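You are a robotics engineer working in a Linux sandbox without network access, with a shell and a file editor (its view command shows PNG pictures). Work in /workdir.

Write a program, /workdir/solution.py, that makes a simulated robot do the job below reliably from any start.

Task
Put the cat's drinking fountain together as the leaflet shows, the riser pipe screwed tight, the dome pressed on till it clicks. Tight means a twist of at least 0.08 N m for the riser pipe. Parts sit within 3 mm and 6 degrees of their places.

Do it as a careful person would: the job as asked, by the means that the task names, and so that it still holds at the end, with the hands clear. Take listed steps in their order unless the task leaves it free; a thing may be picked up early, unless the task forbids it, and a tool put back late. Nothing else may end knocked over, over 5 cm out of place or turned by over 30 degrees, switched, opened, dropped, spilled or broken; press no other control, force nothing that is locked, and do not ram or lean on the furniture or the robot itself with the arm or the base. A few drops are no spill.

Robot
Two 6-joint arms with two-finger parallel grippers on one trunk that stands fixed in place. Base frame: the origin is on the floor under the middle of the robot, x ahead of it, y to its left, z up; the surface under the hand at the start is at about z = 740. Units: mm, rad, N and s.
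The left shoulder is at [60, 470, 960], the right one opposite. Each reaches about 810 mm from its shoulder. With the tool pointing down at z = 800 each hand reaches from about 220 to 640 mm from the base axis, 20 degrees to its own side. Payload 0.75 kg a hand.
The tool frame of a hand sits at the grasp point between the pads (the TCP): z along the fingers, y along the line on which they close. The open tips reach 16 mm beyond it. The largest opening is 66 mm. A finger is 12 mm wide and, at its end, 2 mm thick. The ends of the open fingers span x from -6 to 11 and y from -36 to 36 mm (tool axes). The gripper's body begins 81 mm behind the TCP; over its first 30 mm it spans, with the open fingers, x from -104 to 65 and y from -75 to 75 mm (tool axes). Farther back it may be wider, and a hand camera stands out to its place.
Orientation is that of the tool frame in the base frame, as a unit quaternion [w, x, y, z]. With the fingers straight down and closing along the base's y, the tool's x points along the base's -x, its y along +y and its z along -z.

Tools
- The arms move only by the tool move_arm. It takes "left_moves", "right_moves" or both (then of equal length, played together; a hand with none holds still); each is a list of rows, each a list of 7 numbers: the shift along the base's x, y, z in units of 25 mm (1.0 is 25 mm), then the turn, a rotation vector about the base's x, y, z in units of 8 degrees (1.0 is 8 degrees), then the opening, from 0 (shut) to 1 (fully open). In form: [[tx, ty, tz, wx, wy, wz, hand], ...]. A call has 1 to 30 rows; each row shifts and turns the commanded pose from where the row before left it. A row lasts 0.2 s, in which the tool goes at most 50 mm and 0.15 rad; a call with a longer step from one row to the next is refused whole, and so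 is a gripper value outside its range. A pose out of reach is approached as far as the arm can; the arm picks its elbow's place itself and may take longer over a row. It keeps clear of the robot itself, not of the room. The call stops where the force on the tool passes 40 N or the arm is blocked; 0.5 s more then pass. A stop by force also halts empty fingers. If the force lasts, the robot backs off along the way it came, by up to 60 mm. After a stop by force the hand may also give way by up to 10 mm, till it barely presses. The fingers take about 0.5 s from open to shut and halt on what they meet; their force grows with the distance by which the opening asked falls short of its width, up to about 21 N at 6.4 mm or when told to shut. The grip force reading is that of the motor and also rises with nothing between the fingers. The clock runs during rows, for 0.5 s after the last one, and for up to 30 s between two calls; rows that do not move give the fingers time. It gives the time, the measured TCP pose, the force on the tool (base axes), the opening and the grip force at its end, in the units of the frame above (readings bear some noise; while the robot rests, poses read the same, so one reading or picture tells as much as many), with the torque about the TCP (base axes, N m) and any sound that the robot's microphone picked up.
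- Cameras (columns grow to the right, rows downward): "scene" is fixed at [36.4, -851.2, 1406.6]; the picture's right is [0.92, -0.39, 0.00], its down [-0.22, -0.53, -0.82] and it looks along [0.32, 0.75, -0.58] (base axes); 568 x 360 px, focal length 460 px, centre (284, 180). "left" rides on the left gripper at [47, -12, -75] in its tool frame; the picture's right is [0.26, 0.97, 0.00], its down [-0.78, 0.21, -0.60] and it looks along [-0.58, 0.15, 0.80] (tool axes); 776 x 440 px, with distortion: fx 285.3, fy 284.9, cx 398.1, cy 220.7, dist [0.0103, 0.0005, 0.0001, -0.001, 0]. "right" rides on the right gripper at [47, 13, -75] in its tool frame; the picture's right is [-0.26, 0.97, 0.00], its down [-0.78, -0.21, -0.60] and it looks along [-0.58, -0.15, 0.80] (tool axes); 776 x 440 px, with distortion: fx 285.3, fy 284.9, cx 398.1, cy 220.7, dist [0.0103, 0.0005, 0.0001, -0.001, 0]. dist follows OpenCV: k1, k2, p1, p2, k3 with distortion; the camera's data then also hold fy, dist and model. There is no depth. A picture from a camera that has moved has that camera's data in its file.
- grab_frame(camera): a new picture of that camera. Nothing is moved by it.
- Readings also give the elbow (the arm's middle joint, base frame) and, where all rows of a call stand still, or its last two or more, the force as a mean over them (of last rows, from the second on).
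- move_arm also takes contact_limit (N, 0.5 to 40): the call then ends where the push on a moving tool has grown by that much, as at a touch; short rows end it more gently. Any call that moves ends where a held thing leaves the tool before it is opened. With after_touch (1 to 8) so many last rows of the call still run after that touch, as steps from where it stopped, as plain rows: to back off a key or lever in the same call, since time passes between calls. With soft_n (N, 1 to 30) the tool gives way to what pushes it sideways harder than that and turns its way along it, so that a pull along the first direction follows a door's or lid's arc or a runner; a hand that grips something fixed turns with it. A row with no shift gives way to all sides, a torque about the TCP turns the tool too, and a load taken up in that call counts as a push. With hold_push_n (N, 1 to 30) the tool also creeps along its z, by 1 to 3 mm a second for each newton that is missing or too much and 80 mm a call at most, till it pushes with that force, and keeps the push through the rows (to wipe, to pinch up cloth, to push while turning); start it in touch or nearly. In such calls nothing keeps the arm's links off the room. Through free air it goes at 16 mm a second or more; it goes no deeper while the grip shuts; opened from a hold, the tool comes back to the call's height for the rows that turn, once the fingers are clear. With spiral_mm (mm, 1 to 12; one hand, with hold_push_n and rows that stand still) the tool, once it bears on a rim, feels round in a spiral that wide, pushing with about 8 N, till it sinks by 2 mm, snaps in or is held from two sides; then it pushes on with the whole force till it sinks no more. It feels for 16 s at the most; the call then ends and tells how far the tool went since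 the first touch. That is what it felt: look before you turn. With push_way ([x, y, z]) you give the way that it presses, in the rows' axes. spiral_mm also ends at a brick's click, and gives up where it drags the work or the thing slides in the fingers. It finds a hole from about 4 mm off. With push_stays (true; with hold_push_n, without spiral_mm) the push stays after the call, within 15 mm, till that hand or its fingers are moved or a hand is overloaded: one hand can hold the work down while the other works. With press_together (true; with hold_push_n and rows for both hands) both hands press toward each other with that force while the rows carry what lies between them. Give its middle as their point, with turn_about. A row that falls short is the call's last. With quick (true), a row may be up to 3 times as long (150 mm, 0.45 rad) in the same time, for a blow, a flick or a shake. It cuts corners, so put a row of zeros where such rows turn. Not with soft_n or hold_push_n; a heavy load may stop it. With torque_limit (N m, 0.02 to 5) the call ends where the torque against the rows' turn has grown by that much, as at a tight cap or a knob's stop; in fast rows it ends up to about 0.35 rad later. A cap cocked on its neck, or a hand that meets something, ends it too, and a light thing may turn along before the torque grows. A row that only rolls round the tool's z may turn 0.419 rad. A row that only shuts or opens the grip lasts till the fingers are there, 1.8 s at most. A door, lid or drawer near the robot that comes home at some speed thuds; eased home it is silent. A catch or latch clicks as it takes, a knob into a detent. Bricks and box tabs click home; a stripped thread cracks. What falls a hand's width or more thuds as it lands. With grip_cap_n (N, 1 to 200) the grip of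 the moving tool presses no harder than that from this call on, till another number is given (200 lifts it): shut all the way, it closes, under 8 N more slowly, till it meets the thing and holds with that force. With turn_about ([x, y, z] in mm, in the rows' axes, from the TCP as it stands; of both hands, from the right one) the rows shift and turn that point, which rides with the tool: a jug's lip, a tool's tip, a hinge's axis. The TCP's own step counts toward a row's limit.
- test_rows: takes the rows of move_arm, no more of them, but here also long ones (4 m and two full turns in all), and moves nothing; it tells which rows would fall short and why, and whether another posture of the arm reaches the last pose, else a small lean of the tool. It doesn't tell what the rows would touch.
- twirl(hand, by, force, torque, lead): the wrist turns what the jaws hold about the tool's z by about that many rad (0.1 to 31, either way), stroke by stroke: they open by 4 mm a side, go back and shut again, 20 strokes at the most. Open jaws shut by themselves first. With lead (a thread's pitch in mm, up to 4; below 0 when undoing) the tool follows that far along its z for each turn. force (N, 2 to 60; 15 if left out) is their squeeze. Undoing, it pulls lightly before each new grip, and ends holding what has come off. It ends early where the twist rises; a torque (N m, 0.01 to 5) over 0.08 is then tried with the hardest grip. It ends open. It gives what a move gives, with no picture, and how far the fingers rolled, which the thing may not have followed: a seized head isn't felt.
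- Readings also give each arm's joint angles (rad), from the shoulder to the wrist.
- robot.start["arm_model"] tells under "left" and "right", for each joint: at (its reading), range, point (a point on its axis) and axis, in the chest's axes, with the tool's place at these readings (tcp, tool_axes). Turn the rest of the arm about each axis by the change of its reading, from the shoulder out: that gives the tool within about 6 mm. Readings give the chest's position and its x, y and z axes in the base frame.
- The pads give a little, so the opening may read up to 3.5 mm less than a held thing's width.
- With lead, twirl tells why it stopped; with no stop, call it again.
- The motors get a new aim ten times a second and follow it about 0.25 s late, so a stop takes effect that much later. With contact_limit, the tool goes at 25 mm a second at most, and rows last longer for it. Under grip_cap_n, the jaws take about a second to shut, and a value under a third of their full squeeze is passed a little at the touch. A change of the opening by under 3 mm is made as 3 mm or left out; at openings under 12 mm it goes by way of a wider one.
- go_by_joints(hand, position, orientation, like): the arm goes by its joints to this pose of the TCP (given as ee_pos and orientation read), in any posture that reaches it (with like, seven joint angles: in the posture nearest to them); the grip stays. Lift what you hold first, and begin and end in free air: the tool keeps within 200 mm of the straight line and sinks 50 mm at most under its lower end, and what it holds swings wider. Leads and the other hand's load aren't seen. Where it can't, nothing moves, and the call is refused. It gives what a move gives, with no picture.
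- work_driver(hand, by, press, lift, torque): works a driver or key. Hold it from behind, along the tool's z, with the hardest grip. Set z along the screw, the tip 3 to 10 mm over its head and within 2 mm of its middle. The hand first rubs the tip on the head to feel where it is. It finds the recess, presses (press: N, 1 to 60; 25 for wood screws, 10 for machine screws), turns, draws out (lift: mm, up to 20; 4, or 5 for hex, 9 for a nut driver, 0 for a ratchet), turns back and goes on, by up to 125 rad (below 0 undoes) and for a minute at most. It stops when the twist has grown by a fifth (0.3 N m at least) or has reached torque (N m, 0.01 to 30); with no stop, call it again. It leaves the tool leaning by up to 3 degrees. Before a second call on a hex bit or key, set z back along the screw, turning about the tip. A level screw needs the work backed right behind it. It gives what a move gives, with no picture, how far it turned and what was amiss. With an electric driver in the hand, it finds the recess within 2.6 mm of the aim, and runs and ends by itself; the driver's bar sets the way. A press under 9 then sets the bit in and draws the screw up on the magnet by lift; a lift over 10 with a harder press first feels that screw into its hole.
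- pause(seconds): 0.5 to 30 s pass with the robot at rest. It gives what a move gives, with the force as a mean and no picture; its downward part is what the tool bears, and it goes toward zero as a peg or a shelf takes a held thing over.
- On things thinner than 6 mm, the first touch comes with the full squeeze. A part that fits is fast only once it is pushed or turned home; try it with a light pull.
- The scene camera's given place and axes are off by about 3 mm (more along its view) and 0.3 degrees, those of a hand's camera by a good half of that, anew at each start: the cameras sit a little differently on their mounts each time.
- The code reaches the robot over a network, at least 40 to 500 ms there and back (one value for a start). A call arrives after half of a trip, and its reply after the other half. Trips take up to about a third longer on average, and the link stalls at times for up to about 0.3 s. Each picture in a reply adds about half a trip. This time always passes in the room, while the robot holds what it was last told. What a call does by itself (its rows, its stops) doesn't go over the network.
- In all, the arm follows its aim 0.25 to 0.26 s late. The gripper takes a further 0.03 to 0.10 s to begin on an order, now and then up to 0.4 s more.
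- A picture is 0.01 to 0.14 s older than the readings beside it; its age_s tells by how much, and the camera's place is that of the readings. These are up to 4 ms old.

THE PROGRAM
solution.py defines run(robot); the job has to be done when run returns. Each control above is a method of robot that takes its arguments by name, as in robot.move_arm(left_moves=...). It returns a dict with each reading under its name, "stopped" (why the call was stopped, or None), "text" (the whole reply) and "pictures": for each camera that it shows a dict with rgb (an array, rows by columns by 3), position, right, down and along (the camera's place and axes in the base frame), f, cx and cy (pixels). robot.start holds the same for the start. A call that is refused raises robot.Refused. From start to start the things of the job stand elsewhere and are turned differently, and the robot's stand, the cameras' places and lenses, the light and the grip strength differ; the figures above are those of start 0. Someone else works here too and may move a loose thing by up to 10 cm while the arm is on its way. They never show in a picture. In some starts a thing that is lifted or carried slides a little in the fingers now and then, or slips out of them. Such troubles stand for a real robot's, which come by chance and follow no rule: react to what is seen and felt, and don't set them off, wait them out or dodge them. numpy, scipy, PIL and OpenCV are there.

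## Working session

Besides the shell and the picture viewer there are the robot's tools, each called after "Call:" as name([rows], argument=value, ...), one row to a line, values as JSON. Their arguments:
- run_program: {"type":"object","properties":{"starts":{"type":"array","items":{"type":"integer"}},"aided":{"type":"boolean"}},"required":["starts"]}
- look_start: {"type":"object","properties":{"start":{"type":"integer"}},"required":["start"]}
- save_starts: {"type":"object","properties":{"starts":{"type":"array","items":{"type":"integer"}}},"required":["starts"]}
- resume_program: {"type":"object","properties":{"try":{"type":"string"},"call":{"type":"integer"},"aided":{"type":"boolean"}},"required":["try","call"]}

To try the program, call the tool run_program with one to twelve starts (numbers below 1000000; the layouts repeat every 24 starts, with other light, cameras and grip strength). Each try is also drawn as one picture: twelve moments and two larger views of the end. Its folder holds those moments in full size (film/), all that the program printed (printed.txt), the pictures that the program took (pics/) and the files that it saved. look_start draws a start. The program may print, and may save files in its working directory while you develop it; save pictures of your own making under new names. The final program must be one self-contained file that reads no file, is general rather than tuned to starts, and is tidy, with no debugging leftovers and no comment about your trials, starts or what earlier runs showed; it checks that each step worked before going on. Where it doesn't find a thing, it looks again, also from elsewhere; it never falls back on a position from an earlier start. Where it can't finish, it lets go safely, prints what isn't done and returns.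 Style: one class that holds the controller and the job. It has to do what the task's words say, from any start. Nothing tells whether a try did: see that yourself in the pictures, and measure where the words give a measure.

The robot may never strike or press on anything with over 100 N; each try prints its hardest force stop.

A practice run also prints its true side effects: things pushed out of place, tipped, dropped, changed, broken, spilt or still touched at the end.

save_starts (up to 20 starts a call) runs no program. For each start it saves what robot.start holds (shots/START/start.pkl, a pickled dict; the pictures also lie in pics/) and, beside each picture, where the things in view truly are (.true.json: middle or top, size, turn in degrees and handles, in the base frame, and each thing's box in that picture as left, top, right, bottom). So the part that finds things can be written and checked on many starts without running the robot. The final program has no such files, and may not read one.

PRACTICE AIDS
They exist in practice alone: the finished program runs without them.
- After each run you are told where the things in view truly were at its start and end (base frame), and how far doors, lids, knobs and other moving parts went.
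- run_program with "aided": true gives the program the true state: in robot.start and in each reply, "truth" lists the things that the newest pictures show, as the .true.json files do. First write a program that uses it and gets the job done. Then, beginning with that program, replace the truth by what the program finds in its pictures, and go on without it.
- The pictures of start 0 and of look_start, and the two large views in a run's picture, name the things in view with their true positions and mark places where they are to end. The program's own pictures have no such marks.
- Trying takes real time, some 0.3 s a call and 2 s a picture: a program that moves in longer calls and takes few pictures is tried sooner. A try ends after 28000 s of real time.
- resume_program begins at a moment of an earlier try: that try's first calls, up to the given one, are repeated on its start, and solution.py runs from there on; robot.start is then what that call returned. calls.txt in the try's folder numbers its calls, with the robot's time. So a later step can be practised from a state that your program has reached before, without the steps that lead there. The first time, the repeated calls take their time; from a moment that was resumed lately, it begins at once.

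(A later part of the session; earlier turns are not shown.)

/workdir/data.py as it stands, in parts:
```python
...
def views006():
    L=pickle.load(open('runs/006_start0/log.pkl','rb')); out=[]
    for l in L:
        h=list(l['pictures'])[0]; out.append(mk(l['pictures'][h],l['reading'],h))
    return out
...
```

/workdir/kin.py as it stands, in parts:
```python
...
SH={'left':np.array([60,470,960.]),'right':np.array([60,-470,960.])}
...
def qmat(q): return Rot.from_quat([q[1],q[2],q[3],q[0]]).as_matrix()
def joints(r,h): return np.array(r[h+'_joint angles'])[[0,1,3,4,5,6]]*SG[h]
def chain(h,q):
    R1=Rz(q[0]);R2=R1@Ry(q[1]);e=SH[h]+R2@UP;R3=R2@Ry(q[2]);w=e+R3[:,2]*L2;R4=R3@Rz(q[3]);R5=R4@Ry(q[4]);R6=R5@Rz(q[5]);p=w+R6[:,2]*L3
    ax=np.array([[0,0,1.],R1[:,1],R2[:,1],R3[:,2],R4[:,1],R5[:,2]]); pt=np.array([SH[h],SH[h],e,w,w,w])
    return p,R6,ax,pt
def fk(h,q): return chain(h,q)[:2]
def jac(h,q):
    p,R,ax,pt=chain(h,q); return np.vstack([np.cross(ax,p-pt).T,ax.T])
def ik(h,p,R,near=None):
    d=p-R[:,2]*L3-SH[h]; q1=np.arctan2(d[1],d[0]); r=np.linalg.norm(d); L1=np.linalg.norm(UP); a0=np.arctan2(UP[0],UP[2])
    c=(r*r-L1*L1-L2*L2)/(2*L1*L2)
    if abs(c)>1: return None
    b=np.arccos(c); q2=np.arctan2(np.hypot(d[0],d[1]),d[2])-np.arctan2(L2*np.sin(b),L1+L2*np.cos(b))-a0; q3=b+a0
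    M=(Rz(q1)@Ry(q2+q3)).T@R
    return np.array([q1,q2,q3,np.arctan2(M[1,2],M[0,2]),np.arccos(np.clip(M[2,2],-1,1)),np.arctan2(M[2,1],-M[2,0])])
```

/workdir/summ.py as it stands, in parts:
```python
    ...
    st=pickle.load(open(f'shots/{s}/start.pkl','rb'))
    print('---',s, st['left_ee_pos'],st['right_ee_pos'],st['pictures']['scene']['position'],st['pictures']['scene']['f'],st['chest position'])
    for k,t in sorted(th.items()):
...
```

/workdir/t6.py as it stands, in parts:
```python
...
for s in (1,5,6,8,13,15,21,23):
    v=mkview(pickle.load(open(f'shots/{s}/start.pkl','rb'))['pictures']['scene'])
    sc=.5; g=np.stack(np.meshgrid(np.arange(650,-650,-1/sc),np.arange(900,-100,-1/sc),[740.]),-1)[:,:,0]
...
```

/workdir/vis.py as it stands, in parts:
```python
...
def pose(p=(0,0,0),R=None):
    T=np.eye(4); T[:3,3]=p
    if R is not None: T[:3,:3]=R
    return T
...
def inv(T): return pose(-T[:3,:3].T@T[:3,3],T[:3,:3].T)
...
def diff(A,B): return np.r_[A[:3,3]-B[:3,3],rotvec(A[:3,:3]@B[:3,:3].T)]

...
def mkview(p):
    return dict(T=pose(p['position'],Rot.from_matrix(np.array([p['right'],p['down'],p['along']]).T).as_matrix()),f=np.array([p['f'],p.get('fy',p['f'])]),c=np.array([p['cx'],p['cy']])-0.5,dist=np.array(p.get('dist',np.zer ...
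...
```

```bash
cd /workdir; cat > t8.py <<'E'
import pickle
from kin import *
np.set_printoptions(precision=2,suppress=True,linewidth=200)
for s in (0,6):
  L=[r for r in pickle.load(open(f'runs/007_start{s}/log.pkl','rb'))]
  for h in ('left','right'):
    Q=np.array([joints(r,h) for r in L])
    C=np.array([ik(h,r['cmd'][h][0]+[0,0,8.],r['cmd'][h][1]) for r in L])
    W=np.array([np.r_[x[h+'_contact_force'],x[h+'_wrist_torque']] for x in L])
    az=Q[:,0]; F=np.c_[W[:,0]*np.cos(az)+W[:,1]*np.sin(az),-W[:,0]*np.sin(az)+W[:,1]*np.cos(az),W[:,2],10*(W[:,3]*np.cos(az)+W[:,4]*np.sin(az)),10*(-W[:,3]*np.sin(az)+W[:,4]*np.cos(az)),10*W[:,5]]
    A=np.c_[(C-Q)*1000,np.ones(len(Q))][10:70]; B=np.linalg.lstsq(A,F[10:70],rcond=None)[0]
    print(s,h); print(B.T); print('res',(F[10:70]-A@B).std(0))
    if s==0 and h=='left':
        for i in range(9,70): print(((Q[i]-Q[i-1])*1000).round(),((C[i]-Q[i])*1000).round(),F[i].round(1))
        J=jac(h,Q[40]); print(J)
E
OMP_NUM_THREADS=1 python3 t8.py
```

```text
0 left
[[-0.19 -0.28  0.43  1.75 -0.06  0.22  9.19]
 [-0.04  0.02  0.02 -0.26  0.   -0.08  1.01]
 [-0.02  0.21  0.07 -0.23  0.03  0.04  1.12]
 [-0.04 -0.   -0.    0.26  0.01  0.04 -0.62]
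 [-0.06 -0.02  0.01  0.51 -0.25  0.09  5.67]
 [ 0.02  0.01  0.    0.16  0.01  0.11 -0.37]]
res [0.91 0.46 0.52 0.24 0.44 0.19]
[0. 0. 0. 0. 0. 0.] [ -0.  -5. -20.   3.  21.  -1.] [ 4.5  0.6  0.1 -0.1 -0.1  0.2]
[ -82.  227.  -52.    1. -176.  -83.] [ -3.  10. -35.   2.  22.  -3.] [-6.1  0.6  0.6 -0.4  0.6 -0.3]
[-2.  2. -7.  2.  4. -2.] [ -1.   4. -30.   0.  24.  -1.] [-5.4  0.7 -0.1 -0.3 -1.  -0.4]
[ 0.  0. -2.  0.  3.  0.] [ -1.   0. -29.   0.  26.  -1.] [-5.8  0.6  0.4 -0.5 -1.  -0.3]
[ 0.  0.  0. -2.  5.  0.] [ -1.  -4. -31.   2.  26.  -1.] [-3.   1.  -1.4  0.3 -0.3 -0.1]
[0. 0. 0. 0. 2. 0.] [ -1.  -8. -33.   2.  30.  -1.] [-0.9 -0.9 -2.9  0.4 -0.7  0. ]
[ 0.  0. -1. -1.  5.  0.] [ -1. -11. -33.   3.  30.  -1.] [ 0.2 -0.6 -3.4  0.7 -1.1  0. ]
[ 0. -4.  0.  0.  7.  0.] [ -1. -11. -35.   3.  29.  -1.] [-0.  -0.4 -4.2 -0.  -0.5  0.5]
[ 0.  0.  0.  0. -3.  0.] [ -1.  -7. -33.   3.  26.  -1.] [ 2.4 -0.9 -3.2  0.4  0.9  0. ]
[ 0.  0.  0.  0. -4.  0.] [ -1.  -4. -32.   3.  25.  -1.] [ 0.1 -0.5 -1.4  0.7  1.   0.3]
[ 0.  0.  0.  0. -5.  0.] [ -1.   0. -30.   3.  24.  -1.] [ 0.3  0.  -0.3  0.5  1.   0.2]
[ 0.  0.  0.  0. -5.  0.] [ -1.   4. -28.   3.  24.  -1.] [-0.  -0.8  0.2  0.4  0.7  0.4]
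[ 0.  0.  0.  0. -5.  0.] [ -1.   8. -27.   3.  24.  -1.] [-1.  -0.4  1.1  0.4  1.  -0.2]
[ 0.  0.  0.  0. -6.  0.] [ -1.  12. -25.   3.  24.  -1.] [-0.5  0.8  2.1  0.3  0.8  0.6]
[ 0.  4.  0.  0. -5.  0.] [ -1.  12. -24.   3.  24.  -1.] [-1.   0.3  1.6  0.1  0.7  0.1]
[ 0.  3.  0.  0. -5.  0.] [ -1.  13. -22.   3.  23.  -1.] [ 0.7  0.3  1.7 -0.1  1.1  0. ]
[ 0.  5.  0.  0. -7.  0.] [ -1.  12. -21.   3.  25.  -1.] [-0.3  0.1  2.8  0.4  0.8 -0.1]
[ 0.  4.  0.  0. -4.  0.] [ -1.  12. -20.   3.  24.  -1.] [-0.3 -0.   2.1  0.5  1.   0.2]
[0. 0. 1. 0. 2. 0.] [ -1.   8. -22.   3.  27.  -1.] [-0.3  0.5  0.8  0.6 -1.2  0.3]
[0. 0. 0. 0. 4. 0.] [ -1.   4. -23.   3.  28.  -1.] [ 2.1 -0.2 -0.6  0.1 -0.7  0.5]
[0. 0. 0. 0. 5. 0.] [ -1.  -0. -25.   3.  29.  -1.] [ 1.6 -0.4 -0.3  0.6 -0.8  0.2]
[0. 0. 0. 0. 2. 0.] [ -1.  -4. -26.   3.  32.  -1.] [ 2.1  0.3 -1.5  0.  -1.1  0.2]
[0. 0. 0. 0. 3. 2.] [  3.  -1. -32.   3.  32.   1.] [-1.4 -0.3 -0.2  0.6 -1.   0.6]
[ 3.  0. -1.  0.  5.  3.] [  3.   3. -37.   3.  29.   1.] [-3.5 -0.8 -1.   0.3 -0.7  0.6]
[ 4.  0. -6.  0.  2.  4.] [  3.   6. -37.   3.  30.   1.] [-5.  -0.7 -0.3  0.5 -0.4  0.3]
[ 5.  0. -7.  0.  4.  5.] [  1.   9. -36.   3.  28.  -1.] [-6.  -1.1  0.8  0.3 -0.7  0.3]
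[ 4.  2. -8.  0.  3.  3.] [  1.  11. -34.   3.  28.   0.] [-7.1 -0.4  1.   0.4 -0.9  0.4]
[ 3.  3. -7.  0.  4.  6.] [  2.  11. -33.   3.  27.  -2.] [-5.5  0.3  1.   0.9 -1.4  0.4]
[0. 0. 0. 0. 0. 0.] [ -2.   8. -27.   3.  24.  -6.] [-2.9  0.4  0.2  0.6  0.  -0.6]
[0. 2. 0. 0. 0. 0.] [ -6.   2. -21.   3.  21. -10.] [ 0.7  1.   0.2  0.2  0.9 -0.8]
[-2. -2.  3.  0. -6. -4.] [ -7.   1. -18.   3.  25.  -9.] [ 4.8  1.4  0.  -0.   0.6 -0.9]
[-5.  0.  4.  0. -1. -5.] [ -6.  -2. -16.   3.  23.  -8.] [ 5.6  0.5 -1.2  0.8  1.2 -0.8]
[-2.  0.  8.  0. -4. -2.] [ -7.  -6. -18.   3.  25.  -9.] [ 5.9  0.2 -1.4  0.4  0.7 -1.1]
[-5.  0.  6.  0. -3. -5.] [ -6.  -9. -18.   3.  25.  -8.] [ 7.   0.8 -1.3  0.3  1.  -0.5]
[-3.  0.  7.  0. -2. -4.] [ -7. -13. -19.   3.  25.  -8.] [ 7.4  1.7 -2.7  0.5  0.8 -0.8]
[-6. -5.  5.  0. -2. -3.] [ -4. -11. -19.   3.  24.  -8.] [ 7.7  0.1 -2.6 -0.2  1.1 -0.8]
[-1. -5.  9.  0. -3. -4.] [ -7.  -9. -22.   3.  25.  -8.] [ 6.8  1.1 -3.2  0.2  0.5 -0.8]
[-4. -2.  3.  0. -2. -3.] [ -7. -11. -19.   3.  24.  -9.] [ 7.3  0.  -3.6  0.1  0.7 -1.1]
[-2.  0.  0.  0.  0.  0.] [ -1.  -7. -25.   3.  27.  -5.] [ 1.3  0.1 -3.1 -0.3 -0.9 -0.3]
[0. 0. 0. 0. 0. 0.] [  3.  -4. -31.   3.  29.  -1.] [-0.4 -0.5 -0.5  0.2 -0.5  0.3]
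[0. 0. 0. 0. 2. 0.] [  6.  -1. -36.   3.  30.   2.] [-4.5 -0.  -2.1  0.1 -0.8  0.4]
[ 6.  0. -5.  0.  3.  5.] [  4.   3. -37.   3.  29.   1.] [-4.2 -0.4 -1.5  0.3 -0.7  0.4]
[3. 0. 0. 0. 0. 2.] [  4.  -1. -30.   3.  26.   2.] [-2.3 -0.1 -0.8  0.  -0.1  0.5]
[ 4.  0.  0.  0. -2.  3.] [  3.  -5. -23.   3.  25.   2.] [ 3.7 -1.2 -0.6  0.4  1.   0.5]
[ 1. -2.  3.  0. -3.  2.] [  5.  -7. -20.   3.  25.   3.] [ 6.9 -0.4 -2.2  0.2  0.4  0.5]
[ 4. -2.  7.  0.  0.  4.] [  5.  -9. -20.   3.  22.   3.] [ 6.9  0.1 -2.6  0.3  1.   0.4]
[ 3. -3.  7.  0. -5.  3.] [  5. -10. -20.   3.  25.   3.] [ 6.9 -0.6 -2.8  0.3  1.3  0.5]
[ 4. -2.  4.  0. -2.  5.] [  4. -12. -17.   3.  24.   1.] [ 7.8 -0.8 -3.3  0.2  0.9  0.4]
[0. 0. 0. 0. 0. 0.] [  1.  -8. -24.   3.  27.  -2.] [ 4.3 -0.3 -1.6  0.5  1.3 -0.3]
[0. 0. 0. 0. 2. 0.] [ -2.  -4. -31.   3.  27.  -5.] [-0.4 -0.2 -2.4  0.5 -0.5 -0.5]
[ 0.  0. -5.  0.  5. -1.] [ -6.  -0. -33.   3.  25.  -8.] [-3.7  0.9 -0.9  0.4 -1.  -0.6]
[-2.  0. -4.  0.  0. -2.] [ -7.   4. -35.   3.  28.  -9.] [-4.7  1.3 -0.2  0.3 -0.8 -1.1]
[-5.  0. -7.  0.  3. -5.] [ -5.   8. -35.   3.  28.  -7.] [-5.5  0.1 -0.6  0.5 -1.  -1. ]
[-2.  0. -7.  0.  2. -2.] [ -6.  12. -35.   3.  29.  -8.] [-6.8  0.2  0.8  0.1 -0.9 -0.8]
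[-3.  4. -5.  0.  4. -4.] [ -6.  12. -37.   3.  28.  -7.] [-7.   0.7  0.8  0.3 -0.8 -0.7]
[-4.  5. -5.  0.  0. -3.] [ -5.  11. -39.   3.  31.  -7.] [-6.6  1.3  0.4  0.1 -0.8 -0.6]
[-2.  5. -9.  0.  5. -2.] [ -6.  10. -37.   3.  29.  -8.] [-6.7  0.7  0.7  0.3 -0.7 -0.7]
[-3.  2. -7.  0.  3. -3.] [ -6.  12. -38.   3.  29.  -8.] [-6.4  0.6  0.9  0.2 -1.  -0.8]
[-2.  0.  0.  0.  0.  0.] [ -1.   8. -30.   3.  26.  -5.] [-3.7  0.4  0.8  0.1  0.1 -0.2]
[ 0.  0.  0.  0. -1.  0.] [  2.   4. -23.   3.  24.  -2.] [ 2.7 -0.7  0.2 -0.2  0.9  0.6]
[ 2.  0.  5.  0. -4.  1.] [  3.  -0. -21.   3.  25.  -0.] [ 4.8  0.  -0.1  0.1  1.4  0.6]
[[ 317.34  -89.62 -250.95  118.86 -131.09   -0.  ]
 [ 274.24  103.47  289.73  103.33  150.78   -0.  ]
 [  -0.   -419.41 -238.25   -0.37   -0.92    0.  ]
 [   0.      0.76    0.76    0.52    0.75    0.  ]
 [   0.      0.65    0.65   -0.6     0.66   -0.01]
 [   1.      0.      0.     -0.61   -0.     -1.  ]]
0 right
[[ 0.21 -0.24  0.45  0.98  0.13 -0.22 -7.88]
 [-0.05 -0.   -0.01 -0.44 -0.03 -0.08  3.68]
 [ 0.05  0.21  0.09 -0.73 -0.02 -0.03 10.75]
 [ 0.12  0.    0.01 -0.21  0.03 -0.12  0.76]
 [ 0.09  0.    0.04 -0.94 -0.14 -0.08 13.07]
 [ 0.02  0.    0.    0.03 -0.01  0.12  1.51]]
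res [1.28 0.55 0.55 0.21 0.38 0.24]
6 left
[[ 0.39 -0.28  0.28 -0.22 -0.29 -0.52 14.65]
 [-0.04  0.01  0.01 -0.14  0.01 -0.07  0.06]
 [-0.06  0.22  0.1   0.06  0.03  0.07  3.17]
 [ 0.01  0.    0.01 -0.    0.01  0.01  0.02]
 [ 0.09 -0.01  0.01 -0.07 -0.24 -0.1   8.17]
 [ 0.06 -0.   -0.02  0.04 -0.04  0.05  0.92]]
res [1.28 0.52 0.44 0.21 0.41 0.25]
6 right
[[-0.17 -0.24  0.42  0.26  0.05  0.21  9.42]
 [-0.03  0.    0.01  0.03 -0.02 -0.08  1.08]
 [ 0.01  0.21  0.11  0.03  0.1  -0.01  0.25]
 [-0.01  0.   -0.   -0.1   0.02  0.02 -0.48]
 [ 0.02  0.02  0.06  0.   -0.12 -0.01  5.54]
 [ 0.07  0.   -0.    0.15 -0.01  0.08  0.2 ]]
res [1.1  0.51 0.56 0.18 0.35 0.2 ]
```

```bash
cd /workdir; cat > t7.py <<'E'
import pickle
from kin import *
from scipy.optimize import least_squares
np.set_printoptions(precision=2,suppress=True,linewidth=200)
def grav(h,q):
    p,R,ax,pt=chain(h,q); e,w=pt[2],pt[3]
    ms=[(0.8,.3*SH[h]+.7*e,2),(0.85,.45*e+.55*w,4),(0.9,w+R[:,2]*85-R[:,0]*10,6)]
    return np.array([sum(np.cross(c-pt[i],[0,0,-9.8*m])@ax[i] for m,c,n in ms if i<n) for i in range(6)])/1000
def tau(h,q,r,lever,mm):
    p,R,ax,pt=chain(h,q); F=np.array(r[h+'_contact_force']); M=np.array(r[h+'_wrist_torque'])
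    return np.cross(ax,pt[3]+R[:,2]*lever-pt)@F/1000+ax@M*np.r_[mm,mm,mm,1,1,1]
for s in (0,6):
  L=[r for r in pickle.load(open(f'runs/007_start{s}/log.pkl','rb'))]
  for h in ('left','right'):
   for lever,mm in ((0,0),(0,1),(20,1)):
    Q=np.array([joints(r,h) for r in L]); G=np.array([grav(h,q) for q in Q])
    TAU=np.array([tau(h,q,r,lever,mm) for q,r in zip(Q,L)])
    def cs(x):
        return np.array([ik(h,r['cmd'][h][0]+x[:3],r['cmd'][h][1]@Rot.from_rotvec(x[3:6]/1000).as_matrix()) for r in L])
    def res(x):
        return (cs(x)-Q)*1000+G*x[12:18]+TAU*x[6:12]
    r=least_squares(lambda x:np.r_[res(x).ravel(),x[12:]*.3],np.r_[np.zeros(6),4,10,8,3,2,4,np.zeros(6)],loss='soft_l1',f_scale=2)
    E=res(r.x); print(s,h,lever,mm,'off',r.x[:6],'compl',r.x[6:12],'sag',r.x[12:18],'\n  small',E[10:70].std(0),'big',E[71:].std(0),'tau rms',TAU.std(0))
    if s==0 and h=='left' and lever==0 and mm==1:
        C=cs(r.x)
        for i in list(range(72,90)): print('    ',(Q[i]-Q[i-1])*1000,(C[i]-Q[i])*1000+G[i]*r.x[12:18],-TAU[i]*r.x[6:12],G[i])
E
OMP_NUM_THREADS=1 python3 t7.py
```

```text
0 left 0 0 off [ -0.86   0.54  10.13  18.52 -12.57  -0.05] compl [ 7.41  9.25  9.29  7.51 25.13 73.1 ] sag [-0.    2.05  1.24  4.54  5.51 -0.01] 
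  small [2.81 2.4  2.31 0.71 1.71 1.67] big [3.49 5.34 7.61 4.22 5.74 5.5 ] tau rms [0.26 0.97 0.77 0.05 0.08 0.06]
0 left 0 1 off [ -0.88   0.52  10.09  18.45 -12.49  -0.01] compl [ 6.82  9.1  10.14  7.57 25.13 73.05] sag [-0.    2.03  1.23  4.32  5.3  -0.01] 
  small [3.12 2.54 2.24 0.71 1.71 1.67] big [3.51 5.15 7.41 4.23 5.75 5.5 ] tau rms [0.24 0.99 0.72 0.05 0.08 0.06]
     [ 299. -223. -126.   -6.  368.  297.] [  3.95 -15.38  -1.28  -0.4   -4.71   6.64] [  0.65 -13.02 -11.67  -0.09   0.59   5.88] [ 0.    6.6   3.87 -0.04  0.06  0.  ]
     [ 333.   66.   63.  -15. -143.  888.] [  3.84  14.09   7.14   0.31 -13.9    7.46] [-1.07  5.46  5.9  -0.22 -2.05  1.61] [ 0.    6.84  3.7   0.04  0.08 -0.  ]
     [ -75.  -45.   26.    3.   21. -553.] [ -4.11 -16.97  14.44   4.9   -3.23 -13.99] [ -2.8  -12.87   6.89  -0.43   1.63  -6.65] [ 0.    6.59  3.73 -0.01  0.08 -0.  ]
     [-155. -276.  314.    9.  -47. -435.] [ -4.91 -18.5   14.2    4.62  -1.04  -6.74] [ 0.04 -9.77  7.63  0.24 -1.69 -1.4 ] [ 0.    4.68  3.66 -0.04  0.07 -0.  ]
     [-124.  227. -160.  141. -191. -110.] [ -4.98   9.95 -14.47   8.63  -1.07  -9.8 ] [  1.99   4.21 -10.57   0.04  -1.82   0.19] [ 0.    6.16  3.62 -0.11  0.15 -0.  ]
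     [ -70.   26. -222. -124.  318. -145.] [ -1.19   5.16 -13.61  -6.28   8.13  -5.18] [-2.    7.9  -7.26 -0.55  1.08 -3.65] [ 0.    6.55  3.85 -0.07  0.06 -0.  ]
     [ 483.  421. -656.  -19.  250.  796.] [ 0.23  5.4  -9.83 -2.73  2.28  3.  ] [ 0.36 12.34 -7.23 -0.21  1.65  2.88] [ 0.    9.15  4.08 -0.    0.08 -0.  ]
     [-492. -322.  462.    2. -145. -511.] [ -3.75 -16.47  10.39   4.65  -1.44 -12.49] [  0.52 -16.73   5.95  -0.41   1.51  -5.88] [ 0.    7.29  3.97 -0.04  0.07 -0.  ]
     [365.  42.  27. -11. -58. 845.] [  2.95  11.92 -24.07   1.64   6.68   8.83] [ 0.02 10.08 -9.37  0.43 -2.54  3.76] [ 0.    7.47  3.9   0.03  0.07 -0.  ]
     [ -297.  -298.   460.    25.  -178. -1337.] [ -1.76 -17.87  12.96   1.85  -3.09  -8.34] [ -0.32 -12.49   6.21  -0.02  -2.43  -2.94] [ 0.    5.29  3.61 -0.07  0.04  0.  ]
     [  252.   682. -1010.   -16.   482.  1192.] [ 2.57  6.81 -5.27  3.74 -4.92  7.14] [ 3.26 10.24 -8.28  0.25  2.91  5.41] [ 0.    9.49  3.95  0.02 -0.03 -0.  ]
     [ -54. -319.  431.  -94. -164. -869.] [ -5.01 -24.23  18.04  -0.5   -4.71 -10.14] [ -0.09 -13.85   6.76  -0.59  -2.98  -6.72] [ 0.    7.82  3.87  0.01 -0.02  0.  ]
     [ 117.  -65.  258.   70. -447.  912.] [  5.25 -12.25   6.27  -3.34  -7.11   6.94] [  0.59 -13.22   8.55  -0.34  -1.54   2.94] [ 0.    7.39  3.81  0.03  0.2  -0.  ]
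     [-498. -244.  184.  165. -101. -506.] [ -2.98 -11.75   7.71  10.89  -8.02 -12.97] [ 1.28 -9.46  7.22 -0.02 -1.63 -2.94] [ 0.    6.06  4.02 -0.09  0.3  -0.  ]
     [ 157.  176.   -2.   79. -161. -172.] [ -0.12   6.62 -10.4    9.72  -1.41 -14.43] [-0.99  8.16 -7.37  0.35 -2.38  0.79] [ 0.    6.86  3.69 -0.11  0.28 -0.  ]
     [ 313.   72. -218.  -89.  311. -131.] [  3.35   6.34 -18.98  -0.33  10.72  -4.92] [-0.55  9.93 -9.55 -0.7   1.45 -8.76] [ 0.    7.44  3.84 -0.12  0.16 -0.  ]
     [ 131.  235. -365. -159.  403.  502.] [  2.06  13.26 -20.1   -2.6   10.55   7.98] [  1.79   6.29 -10.97  -0.32   0.82   1.1 ] [ 0.    8.71  3.83  0.01 -0.02 -0.  ]
     [-227.   96. -292.   39.   58. -780.] [  0.94  14.47 -20.79   3.12   6.94  -7.05] [ 0.21  7.4  -8.44  0.29  1.86 -3.67] [ 0.    9.38  4.05 -0.07  0.05 -0.  ]
0 left 20 1 off [ -0.91   0.58  10.13  18.44 -12.57   0.03] compl [ 6.83 10.03  8.97  6.03 -2.86 73.17] sag [-0.    2.04  1.2   5.3  14.1  -0.01] 
  small [3.12 2.52 2.25 0.69 2.61 1.67] big [3.52 5.42 6.97 4.24 6.12 5.52] tau rms [0.24 0.89 0.83 0.05 0.1  0.06]
0 right 0 0 off [  0.41   0.58   7.89  -9.27 -18.13   1.45] compl [10.13  9.05  9.49  1.   30.05 63.52] sag [-0.    2.11  1.82  7.3  -5.25  0.02] 
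  small [3.36 2.65 2.58 0.27 1.69 1.65] big [3.88 5.09 8.58 3.56 6.02 5.12] tau rms [0.31 0.98 0.73 0.04 0.07 0.07]
0 right 0 1 off [  0.48   0.59   7.74  -9.13 -18.     1.57] compl [10.3   9.    9.99  0.91 29.91 63.5 ] sag [ 0.    2.03  1.89  7.15 -4.76  0.01] 
  small [3.75 2.49 2.66 0.27 1.69 1.65] big [3.96 4.99 8.61 3.56 6.06 5.09] tau rms [0.27 0.99 0.69 0.04 0.07 0.07]
0 right 20 1 off [  0.49   0.59   7.68  -9.07 -18.     1.52] compl [10.28  9.68  8.97 -1.18  5.87 63.48] sag [-0.    1.99  1.95  8.38 -2.55  0.01] 
  small [3.75 2.67 2.63 0.24 2.47 1.65] big [3.99 5.1  8.31 3.58 6.71 5.09] tau rms [0.27 0.9  0.78 0.05 0.1  0.07]
6 left 0 0 off [ -0.52   0.35   8.19  17.88 -15.51   3.3 ] compl [12.63  9.73 10.06  1.97 25.02 76.58] sag [ 0.    2.56  1.08 19.15  0.59  0.19] 
  small [3.85 2.34 3.2  0.86 1.56 2.39] big [5.12 4.62 7.05 4.3  5.34 5.74] tau rms [0.29 0.91 0.74 0.04 0.08 0.06]
6 left 0 1 off [ -0.52   0.32   8.08  17.78 -15.35   3.28] compl [12.27  9.45 10.88  2.17 25.09 76.45] sag [-0.    2.51  1.07 17.88  0.54  0.18] 
  small [4.21 2.27 3.09 0.86 1.55 2.39] big [5.58 4.58 7.09 4.33 5.36 5.72] tau rms [0.26 0.93 0.69 0.04 0.08 0.06]
6 left 20 1 off [ -0.39   0.23   8.09  17.74 -15.5    3.36] compl [12.23 10.4   9.69  0.89 -6.46 76.5 ] sag [-0.    2.44  1.28 20.76  3.5   0.18] 
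  small [4.21 2.49 3.08 0.86 2.8  2.39] big [5.59 4.93 6.73 4.24 5.68 5.7 ] tau rms [0.26 0.84 0.79 0.05 0.09 0.06]
6 right 0 0 off [ -0.51  -0.78   9.77 -18.1  -16.45  -0.54] compl [ 6.87  9.33 10.08 -2.12 17.3  73.38] sag [ 0.    2.8   0.7  23.6   4.85  0.14] 
  small [2.83 2.78 2.45 0.7  1.76 1.88] big [4.57 3.49 6.6  4.11 5.3  6.35] tau rms [0.28 0.98 0.68 0.04 0.06 0.07]
6 right 0 1 off [ -0.56  -0.88   9.79 -18.03 -16.32  -0.41] compl [ 5.99  9.27 10.53 -2.17 17.26 73.31] sag [ 0.    2.82  0.54 22.27  4.49  0.14] 
  small [3.17 2.78 2.55 0.7  1.75 1.88] big [4.76 3.41 6.48 4.12 5.31 6.34] tau rms [0.25 0.99 0.65 0.04 0.06 0.07]
6 right 20 1 off [ -0.54  -0.79   9.64 -17.91 -16.06  -0.38] compl [ 6.03 10.05  9.4  -2.22 -7.79 73.33] sag [-0.    2.71  0.73 19.64  5.51  0.13] 
  small [3.17 3.   2.43 0.7  2.38 1.88] big [4.73 3.75 6.15 4.16 5.18 6.3 ] tau rms [0.25 0.9  0.75 0.05 0.1  0.07]
```

```bash
cd /workdir; cat > t9.py <<'E'
import pickle
from kin import *
from vis import *
np.set_printoptions(precision=2,suppress=True,linewidth=200)
for s in (0,6):
  L=[r for r in pickle.load(open(f'runs/007_start{s}/log.pkl','rb'))]
  for h in ('left','right'):
    Q=np.array([joints(r,h) for r in L]); st=2*np.pi/4096
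    print(s,h,'phase',np.abs(np.exp(2j*np.pi*Q/st).mean(0)),np.angle(np.exp(2j*np.pi*Q/st).mean(0)))
    E=np.array([fk(h,q)[0]-r[h+'_ee_pos'] for q,r in zip(Q,L)]); print(' fk err',E.mean(0),E.std(0))
    Q2=np.round(Q/st)*st
    E=np.array([fk(h,q)[0]-r[h+'_ee_pos'] for q,r in zip(Q2,L)]); print(' fk err snapped',E.mean(0),E.std(0))
    M=[inv(pose(r[h+'_ee_pos'],qmat(r[h+'_orientation'])))@mkview(r['pics'][h])['T'] for r in L if 'pics' in r]
    D=np.array([diff(m,M[2]) for m in M])*[1,1,1,1000,1000,1000]
    print(M[2][:3].round(4).tolist()); print(D[:12].round(1)) if s==0 and h=='left' else print(D.std(0))
p=L[-2]['pics']['left']; print({k:v for k,v in p.items() if k!='rgb'})
print(L[0]['chest position'],L[1]['chest position'],L[2]['chest position'],L[2]['chest axes'])
r=pickle.load(open('shots/0/start.pkl','rb')); print(r['arm_model']); print({k:{a:b for a,b in v.items() if a!='rgb'} for k,v in r['pictures'].items()})
E
OMP_NUM_THREADS=1 python3 t9.py
```

```text
0 left phase [0.12 0.11 0.16 0.58 0.08 0.2 ] [ 3.07  2.64 -0.08  0.28  2.48  3.03]
 fk err [-0.09  0.03 -0.08] [0.25 0.28 0.32]
 fk err snapped [-0.02  0.02 -0.07] [0.3  0.34 0.38]
[[0.2554, -0.7769, -0.5755, 47.5775], [0.9668, 0.2048, 0.1526, -12.9053], [-0.0007, -0.5954, 0.8034, -75.116]]
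[[ 0.2 -0.1 -0.1 -0.1  0.   1.6]
 [ 0.  -0.1  0.1 -1.3 -1.4 -0.5]
 [ 0.   0.   0.   0.   0.   0. ]
 [ 0.1 -0.3  0.4 -0.7 -0.7  0.5]
 [ 0.4 -0.4  0.4 -0.2 -1.5 -0.5]
 [-0.  -0.3  0.4  0.3  0.3  1.7]
 [-0.  -0.3 -0.1 -0.9  0.1 -0.2]
 [ 0.3  0.2  0.4 -1.4  0.2 -0.7]
 [-0.1 -0.5  0.7 -1.7 -2.  -0. ]
 [ 0.2 -0.4 -0.3 -0.6  3.  -1.6]
 [-0.1 -0.2  0.4 -0.7 -0.5  1.9]
 [-0.  -0.3 -0.  -1.1  1.3 -0.7]]
0 right phase [0.15 0.12 0.08 0.58 0.16 0.16] [-2.62 -0.2  -2.9   3.06 -1.29 -3.02]
 fk err [-0.09  0.06 -0.01] [0.25 0.28 0.32]
 fk err snapped [-0.02  0.02 -0.01] [0.33 0.39 0.34]
[[-0.255, -0.777, -0.5756, 47.5729], [0.9669, -0.2045, -0.1523, 12.514], [0.0006, -0.5954, 0.8034, -75.4327]]
[0.32 0.34 0.27 1.05 2.01 1.67]
6 left phase [0.23 0.09 0.21 0.49 0.07 0.07] [-2.29  2.42  0.85 -0.27 -0.67 -2.94]
 fk err [-0.08  0.07 -0.14] [0.3  0.32 0.32]
 fk err snapped [-0.06  0.05 -0.13] [0.36 0.4  0.43]
[[0.2564, -0.7752, -0.5774, 47.7989], [0.9666, 0.2064, 0.1521, -13.5404], [0.0012, -0.5971, 0.8021, -74.809]]
[0.45 0.39 0.28 1.07 2.11 1.77]
6 right phase [0.22 0.12 0.17 0.43 0.04 0.1 ] [-2.76  0.67 -0.18 -0.23 -1.04  0.38]
 fk err [-0.03 -0.04 -0.03] [0.23 0.26 0.28]
 fk err snapped [ 0.02 -0.06 -0.04] [0.34 0.36 0.32]
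[[-0.2567, -0.7748, -0.5778, 48.2264], [0.9665, -0.2047, -0.1548, 12.4567], [0.0017, -0.5982, 0.8014, -75.3341]]
[0.36 0.37 0.4  1.64 1.91 1.96]
{'position': array([472.9, 292.6, 957.6]), 'right': array([-0.4 ,  0.92,  0.  ]), 'down': array([0.74, 0.32, 0.59]), 'along': array([ 0.54,  0.24, -0.81]), 'f': 285.3, 'cx': 398.1, 'cy': 220.7, 'fy': 284.9, 'dist': array([ 0.01,  0.  ,  0.  , -0.  ,  0.  ]), 'model': 'radial', 'age_s': 0.119}
[0.0, 0.0, 959.9] [0.0, 0.0, 959.9] [0.0, 0.0, 959.9] [[1.0, 0.0, 0.0], [0.0, 1.0, 0.0], [0.0, 0.0, 1.0]]
{'left': {'at': [0.9444, 0.47997, 0.0, 0.99536, 0.00052, 1.69087, 0.93846], 'range': [[-3.05433, 3.05433], [-1.81514, 1.22173], [0.0, 0.0], [0.03491, 3.10669], [-3.05433, 3.05433], [-1.8326, 2.19911], [-3.05433, 3.05433]], 'point': [[60.0, 470.0, -48.1], [60.0, 470.0, 0.0], [60.0, 470.0, 0.0], [172.2, 315.0, 238.6], [288.9, 153.7, 257.6], [347.2, 73.0, 267.2], [345.7, 75.1, 162.5]], 'axis': [[0.0, 0.0, -1.0], [0.8102, 0.5862, 0.0], [0.0, 0.0, 0.0], [0.8102, 0.5862, 0.0], [-0.5835, 0.8065, -0.0953], [0.8102, 0.5861, -0.0006], [0.0149, -0.0197, 0.9997]], 'slides': [False, False, False, False, False, False, False], 'tcp': [344.3, 76.9, 67.5], 'tool_axes': [[-0.9999, 0.0052, 0.0143], [0.0054, 0.9998, 0.0196], [-0.0141, 0.0197, -0.9997]]}, 'right': {'at': [0.56426, 0.16947, 0.0, 1.51756, -0.00035, 1.47637, 0.56043], 'range': [[-3.05433, 3.05433], [-1.81514, 1.22173], [0.0, 0.0], [0.03491, 3.10669], [-3.05433, 3.05433], [-1.8326, 2.19911], [-3.05433, 3.05433]], 'point': [[60.0, -470.0, -48.0], [60.0, -470.0, 0.0], [60.0, -470.0, 0.0], [152.3, -411.6, 285.7], [320.2, -305.3, 262.5], [404.1, -252.2, 250.9], [402.2, -253.4, 146.2]], 'axis': [[0.0, 0.0, 1.0], [-0.5348, 0.845, 0.0], [0.0, 0.0, 0.0], [-0.5348, 0.845, 0.0], [0.8393, 0.5312, -0.1159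], [-0.5348, 0.845, -0.0004], [-0.0181, -0.0119, -0.9998]], 'slides': [False, False, False, False, False, False, False], 'tcp': [400.6, -254.6, 51.2], 'tool_axes': [[-0.9998, -0.003, 0.0173], [-0.0032, 0.9999, -0.0119], [-0.0173, -0.0119, -0.9998]]}}
{'scene': {'position': array([  36.4, -851.2, 1406.6]), 'right': array([ 0.92, -0.39,  0.  ]), 'down': array([-0.22, -0.53, -0.82]), 'along': array([ 0.32,  0.75, -0.58]), 'f': 460.0, 'cx': 284.0, 'cy': 180.0, 'age_s': 0.053}, 'right': {'position': array([ 354.1, -241.4, 1087.2]), 'right': array([ 0.25,  0.97, -0.02]), 'down': array([ 0.79, -0.2 ,  0.58]), 'along': array([ 0.56, -0.16, -0.81]), 'f': 285.3, 'cx': 398.1, 'cy': 220.7, 'fy': 284.9, 'dist': array([ 0.01,  0.  ,  0.  , -0.  ,  0.  ]), 'model': 'radial', 'age_s': 0.024}, 'left': {'position': array([ 297.7,   62.5, 1102.8]), 'right': array([-0.25,  0.97,  0.02]), 'down': array([0.79, 0.19, 0.59]), 'along': array([ 0.56,  0.17, -0.81]), 'f': 285.3, 'cx': 398.1, 'cy': 220.7, 'fy': 284.9, 'dist': array([ 0.01,  0.  ,  0.  , -0.  ,  0.  ]), 'model': 'radial', 'age_s': 0.022}}
```

```bash
cd /workdir; cat > t10.py <<'E'
import pickle
from kin import *
from vis import *
np.set_printoptions(precision=4,suppress=True,linewidth=200)
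L=pickle.load(open('runs/006_start0/log.pkl','rb'))
for l in L[:10]:
    r=l['reading']; h=list(l['pictures'])[0]; o='left' if h=='right' else 'right'
    print(h,o,r[o+'_ee_pos'],r[o+'_orientation'],r[o+'_joint angles'],r[o+'_elbow'],r[o+'_contact_force'],r[o+'_wrist_torque'])
print(repr(L[0]['pictures'][list(L[0]['pictures'])[0]]['right']), L[0]['pictures'][list(L[0]['pictures'])[0]]['position'])
L=pickle.load(open('runs/007_start0/log.pkl','rb'))
for r in L[:10]:
    print(r['left_ee_pos'],r['left_joint angles'],r['left_elbow'],r['pics']['left']['position'] if 'pics' in r else '',r['pics']['left']['along'] if 'pics' in r else '')
for r in L[68:72]: print(r['left_ee_pos'],r['left_joint angles'],r['left_elbow'])
for h in ('left','right'):
  M=[]
  for s in range(24):
    r=pickle.load(open(f'shots/{s}/start.pkl','rb')); m=r['arm_model'][h]
    T=pose(np.array(m['tcp'])+[0,0,960],np.array(m['tool_axes']).T); M.append(inv(T)@mkview(r['pictures'][h])['T'])
  M=np.array(M); print(M.mean(0)[:3]); print(M.std(0)[:3]); 
  print(set((r['pictures'][h]['f'],r['pictures'][h]['cx']) for r in [pickle.load(open(f'shots/{s}/start.pkl','rb')) for s in range(24)]))
E
OMP_NUM_THREADS=1 python3 t10.py
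```

```text
right left [332.4, 397.0, 1035.9] [-0.002, -0.001, 1.0, -0.006] [0.251, -0.25, 0.0, 1.92, 0.014, 1.473, 0.251] [43.9, 473.9, 1264.9] [5.3, -1.8, 1.2] [0.03, -0.09, 0.06]
right left [332.2, 397.1, 1035.8] [-0.003, -0.001, 1.0, -0.006] [0.251, -0.25, 0.0, 1.92, 0.014, 1.473, 0.251] [43.9, 473.9, 1264.9] [4.5, -2.4, 1.3] [0.03, -0.04, 0.07]
right left [331.9, 397.2, 1035.7] [-0.003, -0.001, 1.0, -0.006] [0.251, -0.25, 0.0, 1.922, 0.014, 1.473, 0.251] [43.9, 473.9, 1264.9] [4.5, -0.6, 2.1] [0.0, -0.07, 0.06]
right left [331.7, 397.4, 1035.4] [-0.003, -0.001, 1.0, -0.006] [0.251, -0.251, 0.0, 1.922, 0.014, 1.473, 0.251] [43.9, 473.9, 1264.9] [3.5, -0.9, 0.2] [-0.02, -0.08, 0.06]
right left [331.4, 397.5, 1035.3] [-0.003, -0.001, 1.0, -0.006] [0.251, -0.251, 0.0, 1.923, 0.014, 1.473, 0.251] [43.9, 473.9, 1264.9] [2.6, -1.9, 0.1] [0.03, -0.04, 0.03]
right left [331.3, 397.6, 1035.3] [-0.003, -0.001, 1.0, -0.006] [0.251, -0.251, 0.0, 1.923, 0.014, 1.473, 0.251] [43.9, 473.9, 1264.9] [2.3, -1.5, 1.3] [0.03, -0.03, 0.04]
right left [331.2, 397.7, 1035.3] [-0.003, -0.001, 1.0, -0.006] [0.251, -0.251, 0.0, 1.923, 0.014, 1.473, 0.25] [43.0, 474.1, 1265.0] [3.5, -0.7, 0.2] [0.04, -0.04, 0.02]
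right left [331.1, 397.7, 1035.3] [-0.003, -0.001, 1.0, -0.006] [0.251, -0.253, 0.0, 1.925, 0.014, 1.473, 0.25] [43.0, 474.1, 1265.0] [2.7, -0.7, 1.5] [0.05, -0.03, 0.02]
right left [331.0, 397.8, 1035.3] [-0.003, -0.001, 1.0, -0.006] [0.25, -0.253, 0.0, 1.925, 0.014, 1.473, 0.25] [43.0, 474.1, 1265.0] [1.8, -1.2, 1.0] [-0.02, -0.06, 0.06]
right left [330.9, 397.8, 1035.4] [-0.003, -0.001, 1.0, -0.006] [0.25, -0.253, 0.0, 1.925, 0.014, 1.475, 0.25] [43.0, 474.1, 1265.0] [2.6, -1.1, 0.2] [0.01, -0.02, 0.06]
array([-0.3504,  0.9318,  0.0945]) [ 450.7 -162.5  961.7]
[327.6, 200.9, 900.8] [0.787, 0.195, 0.0, 1.868, 0.002, 1.086, 0.791] [142.2, 387.1, 1243.0]  
[327.3, 201.3, 900.5] [0.787, 0.194, 0.0, 1.871, 0.002, 1.084, 0.789] [142.0, 388.0, 1243.0] [280.1 187.7 975.9] [ 0.57    0.1584 -0.8063]
[327.4, 201.0, 900.6] [0.785, 0.194, 0.0, 1.873, 0.007, 1.08, 0.784] [142.0, 388.0, 1243.0]  
[327.3, 201.1, 900.6] [0.785, 0.194, 0.0, 1.873, 0.007, 1.08, 0.784] [142.0, 388.0, 1243.0] [280.3 188.2 976. ] [ 0.5699  0.1534 -0.8073]
[327.4, 201.3, 900.6] [0.785, 0.192, 0.0, 1.873, 0.005, 1.08, 0.784] [142.0, 388.0, 1243.0]  
[327.4, 201.4, 900.6] [0.785, 0.192, 0.0, 1.873, 0.005, 1.08, 0.784] [142.0, 388.0, 1243.0] [280.3 188.4 976. ] [ 0.5704  0.1537 -0.8069]
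[327.5, 201.9, 901.0] [0.785, 0.192, 0.0, 1.874, 0.005, 1.08, 0.784] [142.0, 388.0, 1243.0]  
[327.5, 202.0, 901.0] [0.785, 0.192, 0.0, 1.874, 0.005, 1.08, 0.784] [142.0, 388.0, 1243.0] [280.3 188.7 976. ] [ 0.571   0.154  -0.8064]
[327.6, 202.3, 901.0] [0.785, 0.192, 0.0, 1.874, 0.003, 1.08, 0.784] [142.0, 388.0, 1243.0]  
[327.6, 202.3, 901.0] [0.785, 0.192, 0.0, 1.874, 0.003, 1.08, 0.784] [142.0, 388.0, 1243.0] [280.1 188.8 976. ] [ 0.5718  0.1546 -0.8056]
[326.9, 148.1, 823.9] [0.878, 0.433, 0.0, 1.796, 0.003, 0.908, 0.874] [175.0, 332.2, 1207.0]
[326.5, 149.3, 822.8] [0.876, 0.433, 0.0, 1.801, 0.003, 0.904, 0.873] [175.0, 332.2, 1207.0]
[326.4, 152.0, 821.3] [0.873, 0.433, 0.0, 1.808, 0.003, 0.901, 0.871] [176.2, 331.9, 1207.2]
[326.2, 152.4, 821.2] [0.873, 0.431, 0.0, 1.81, 0.003, 0.901, 0.871] [175.9, 332.1, 1207.9]
[[  0.2559  -0.7758  -0.5767  47.211 ]
 [  0.9667   0.2054   0.1527 -12.6227]
 [ -0.      -0.5966   0.8025 -74.8307]]
[[0.0008 0.0006 0.0008 0.6501]
 [0.0002 0.0007 0.0009 0.6958]
 [0.0009 0.0008 0.0006 0.1399]]
{(285.3, 398.1)}
[[ -0.256   -0.7758  -0.5767  47.2272]
 [  0.9667  -0.2055  -0.1528  12.4578]
 [  0.      -0.5966   0.8025 -75.2724]]
[[0.0007 0.0006 0.0008 0.5435]
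 [0.0002 0.0007 0.0008 0.6092]
 [0.0008 0.0008 0.0006 0.1366]]
{(285.3, 398.1)}
```

```bash
cd /workdir; cat > t11.py <<'E'
import pickle
from kin import *
from vis import *
np.set_printoptions(precision=4,suppress=True,linewidth=200)
for h in ('left','right'):
  M=[];Y=[]
  for s in range(24):
    r=pickle.load(open(f'shots/{s}/start.pkl','rb'))
    T=pose(r[h+'_ee_pos'],qmat(r[h+'_orientation'])); M.append(inv(T)@mkview(r['pictures'][h])['T'])
    Y.append(np.r_[joints(r,h),r[h+'_contact_force']])
  M=np.array(M); print(M.mean(0)[:3]); print(M.std(0)[:3]); print(np.array(Y)[:4])
print(r['text'])
E
OMP_NUM_THREADS=1 python3 t11.py; ls runs/007_start0 runs/007_start0/pics | head -20; python3 - <<'E'
import sys; sys.path.insert(0,'/workdir')
E
cat mont.py; python3 mont.py pics/m.png 4 0.5 0 $(for i in 1 2 3 4 5 6 7 8 9 10 11 12 13 14 15 16 17 18 19 20; do echo shots/$i/pics/000_right.png; done)
```

```text
[[  0.2564  -0.7756  -0.5768  47.2183]
 [  0.9666   0.206    0.1527 -12.6031]
 [  0.0004  -0.5967   0.8025 -74.8365]]
[[0.001  0.0008 0.001  0.6535]
 [0.0003 0.001  0.0012 0.7014]
 [0.0012 0.001  0.0007 0.2099]]
[[-0.944  0.48   0.995 -0.     1.691 -0.939  0.3    0.4   -0.4  ]
 [-0.881  0.169  1.363 -0.002  1.628 -0.88  -0.1   -0.2   -0.1  ]
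 [-0.728  0.211  1.414  0.002  1.536 -0.724  0.1   -0.5    0.3  ]
 [-1.056  0.311  1.089 -0.     1.765 -1.052 -0.8   -0.6    0.1  ]]
[[ -0.2563  -0.7757  -0.5767  47.2284]
 [  0.9666  -0.206   -0.1526  12.4419]
 [ -0.0004  -0.5966   0.8026 -75.2818]]
[[0.0009 0.0006 0.0008 0.5689]
 [0.0002 0.0007 0.0011 0.6638]
 [0.001  0.0008 0.0006 0.1812]]
[[ 0.564  0.169  1.517  0.     1.477  0.56  -0.3    0.3    0.1  ]
 [ 0.89   0.216  1.477  0.002  1.466  0.885 -0.4   -0.9   -0.1  ]
 [ 1.068  0.367  1.103  0.003  1.695  1.061  1.     0.2    0.1  ]
 [ 0.908  0.297  1.227  0.     1.641  0.902  0.2    0.1   -0.3  ]]
clock: 0.0
left_ee_pos: [396.1, 240.3, 1038.0]
left_orientation: [-0.009, 0.002, 1.0, 0.006]
left_contact_force: [-0.4, 0.3, 0.5]
left_wrist_torque: [-0.02, 0.02, -0.01]
left_finger_gap: 66.0
left_grip_force: 0.2
left_joint angles: [0.6, 0.178, 0.0, 1.417, 0.0, 1.571, 0.595]
left_elbow: [152.1, 407.0, 1245.0]
right_ee_pos: [344.1, -75.7, 960.9]
right_orientation: [-0.006, -0.003, 1.0, -0.011]
right_contact_force: [-0.1, 1.0, -0.3]
right_wrist_torque: [0.03, 0.05, 0.02]
right_finger_gap: 66.0
right_grip_force: 0.2
right_joint angles: [0.948, 0.487, 0.0, 1.204, -0.002, 1.473, 0.942]
right_elbow: [173.0, -313.0, 1197.2]
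chest position: [0.0, 0.0, 960.0]
chest axes: [[1.0, 0.0, 0.0], [0.0, 1.0, 0.0], [0.0, 0.0, 1.0]]
runs/007_start0:
calls.txt
film
film.png
log.pkl
pics
printed.txt
solution.py

runs/007_start0/pics:
000_left.json
000_left.png
000_right.json
000_right.png
000_scene.json
000_scene.png
003_left.json
003_left.png
004_right.json
004_right.png
import sys,glob
from PIL import Image,ImageDraw
# usage: mont.py out cols scale rot files...
out,cols,sc,rot=sys.argv[1],int(sys.argv[2]),float(sys.argv[3]),int(sys.argv[4])
fs=sys.argv[5:]
ims=[Image.open(f).convert('RGB').rotate(rot,expand=True) for f in fs]
w=int(max(i.width for i in ims)*sc);h=int(max(i.height for i in ims)*sc)
M=Image.new('RGB',(w*cols,h*((len(ims)+cols-1)//cols)))
for k,(i,f) in enumerate(zip(ims,fs)):
    i=i.resize((int(i.width*sc),int(i.height*sc)),Image.LANCZOS); ImageDraw.Draw(i).text((3,3),f.split('/')[-1],fill=(255,0,0))
    M.paste(i,(w*(k%cols),h*(k//cols)))
M.save(out)
```

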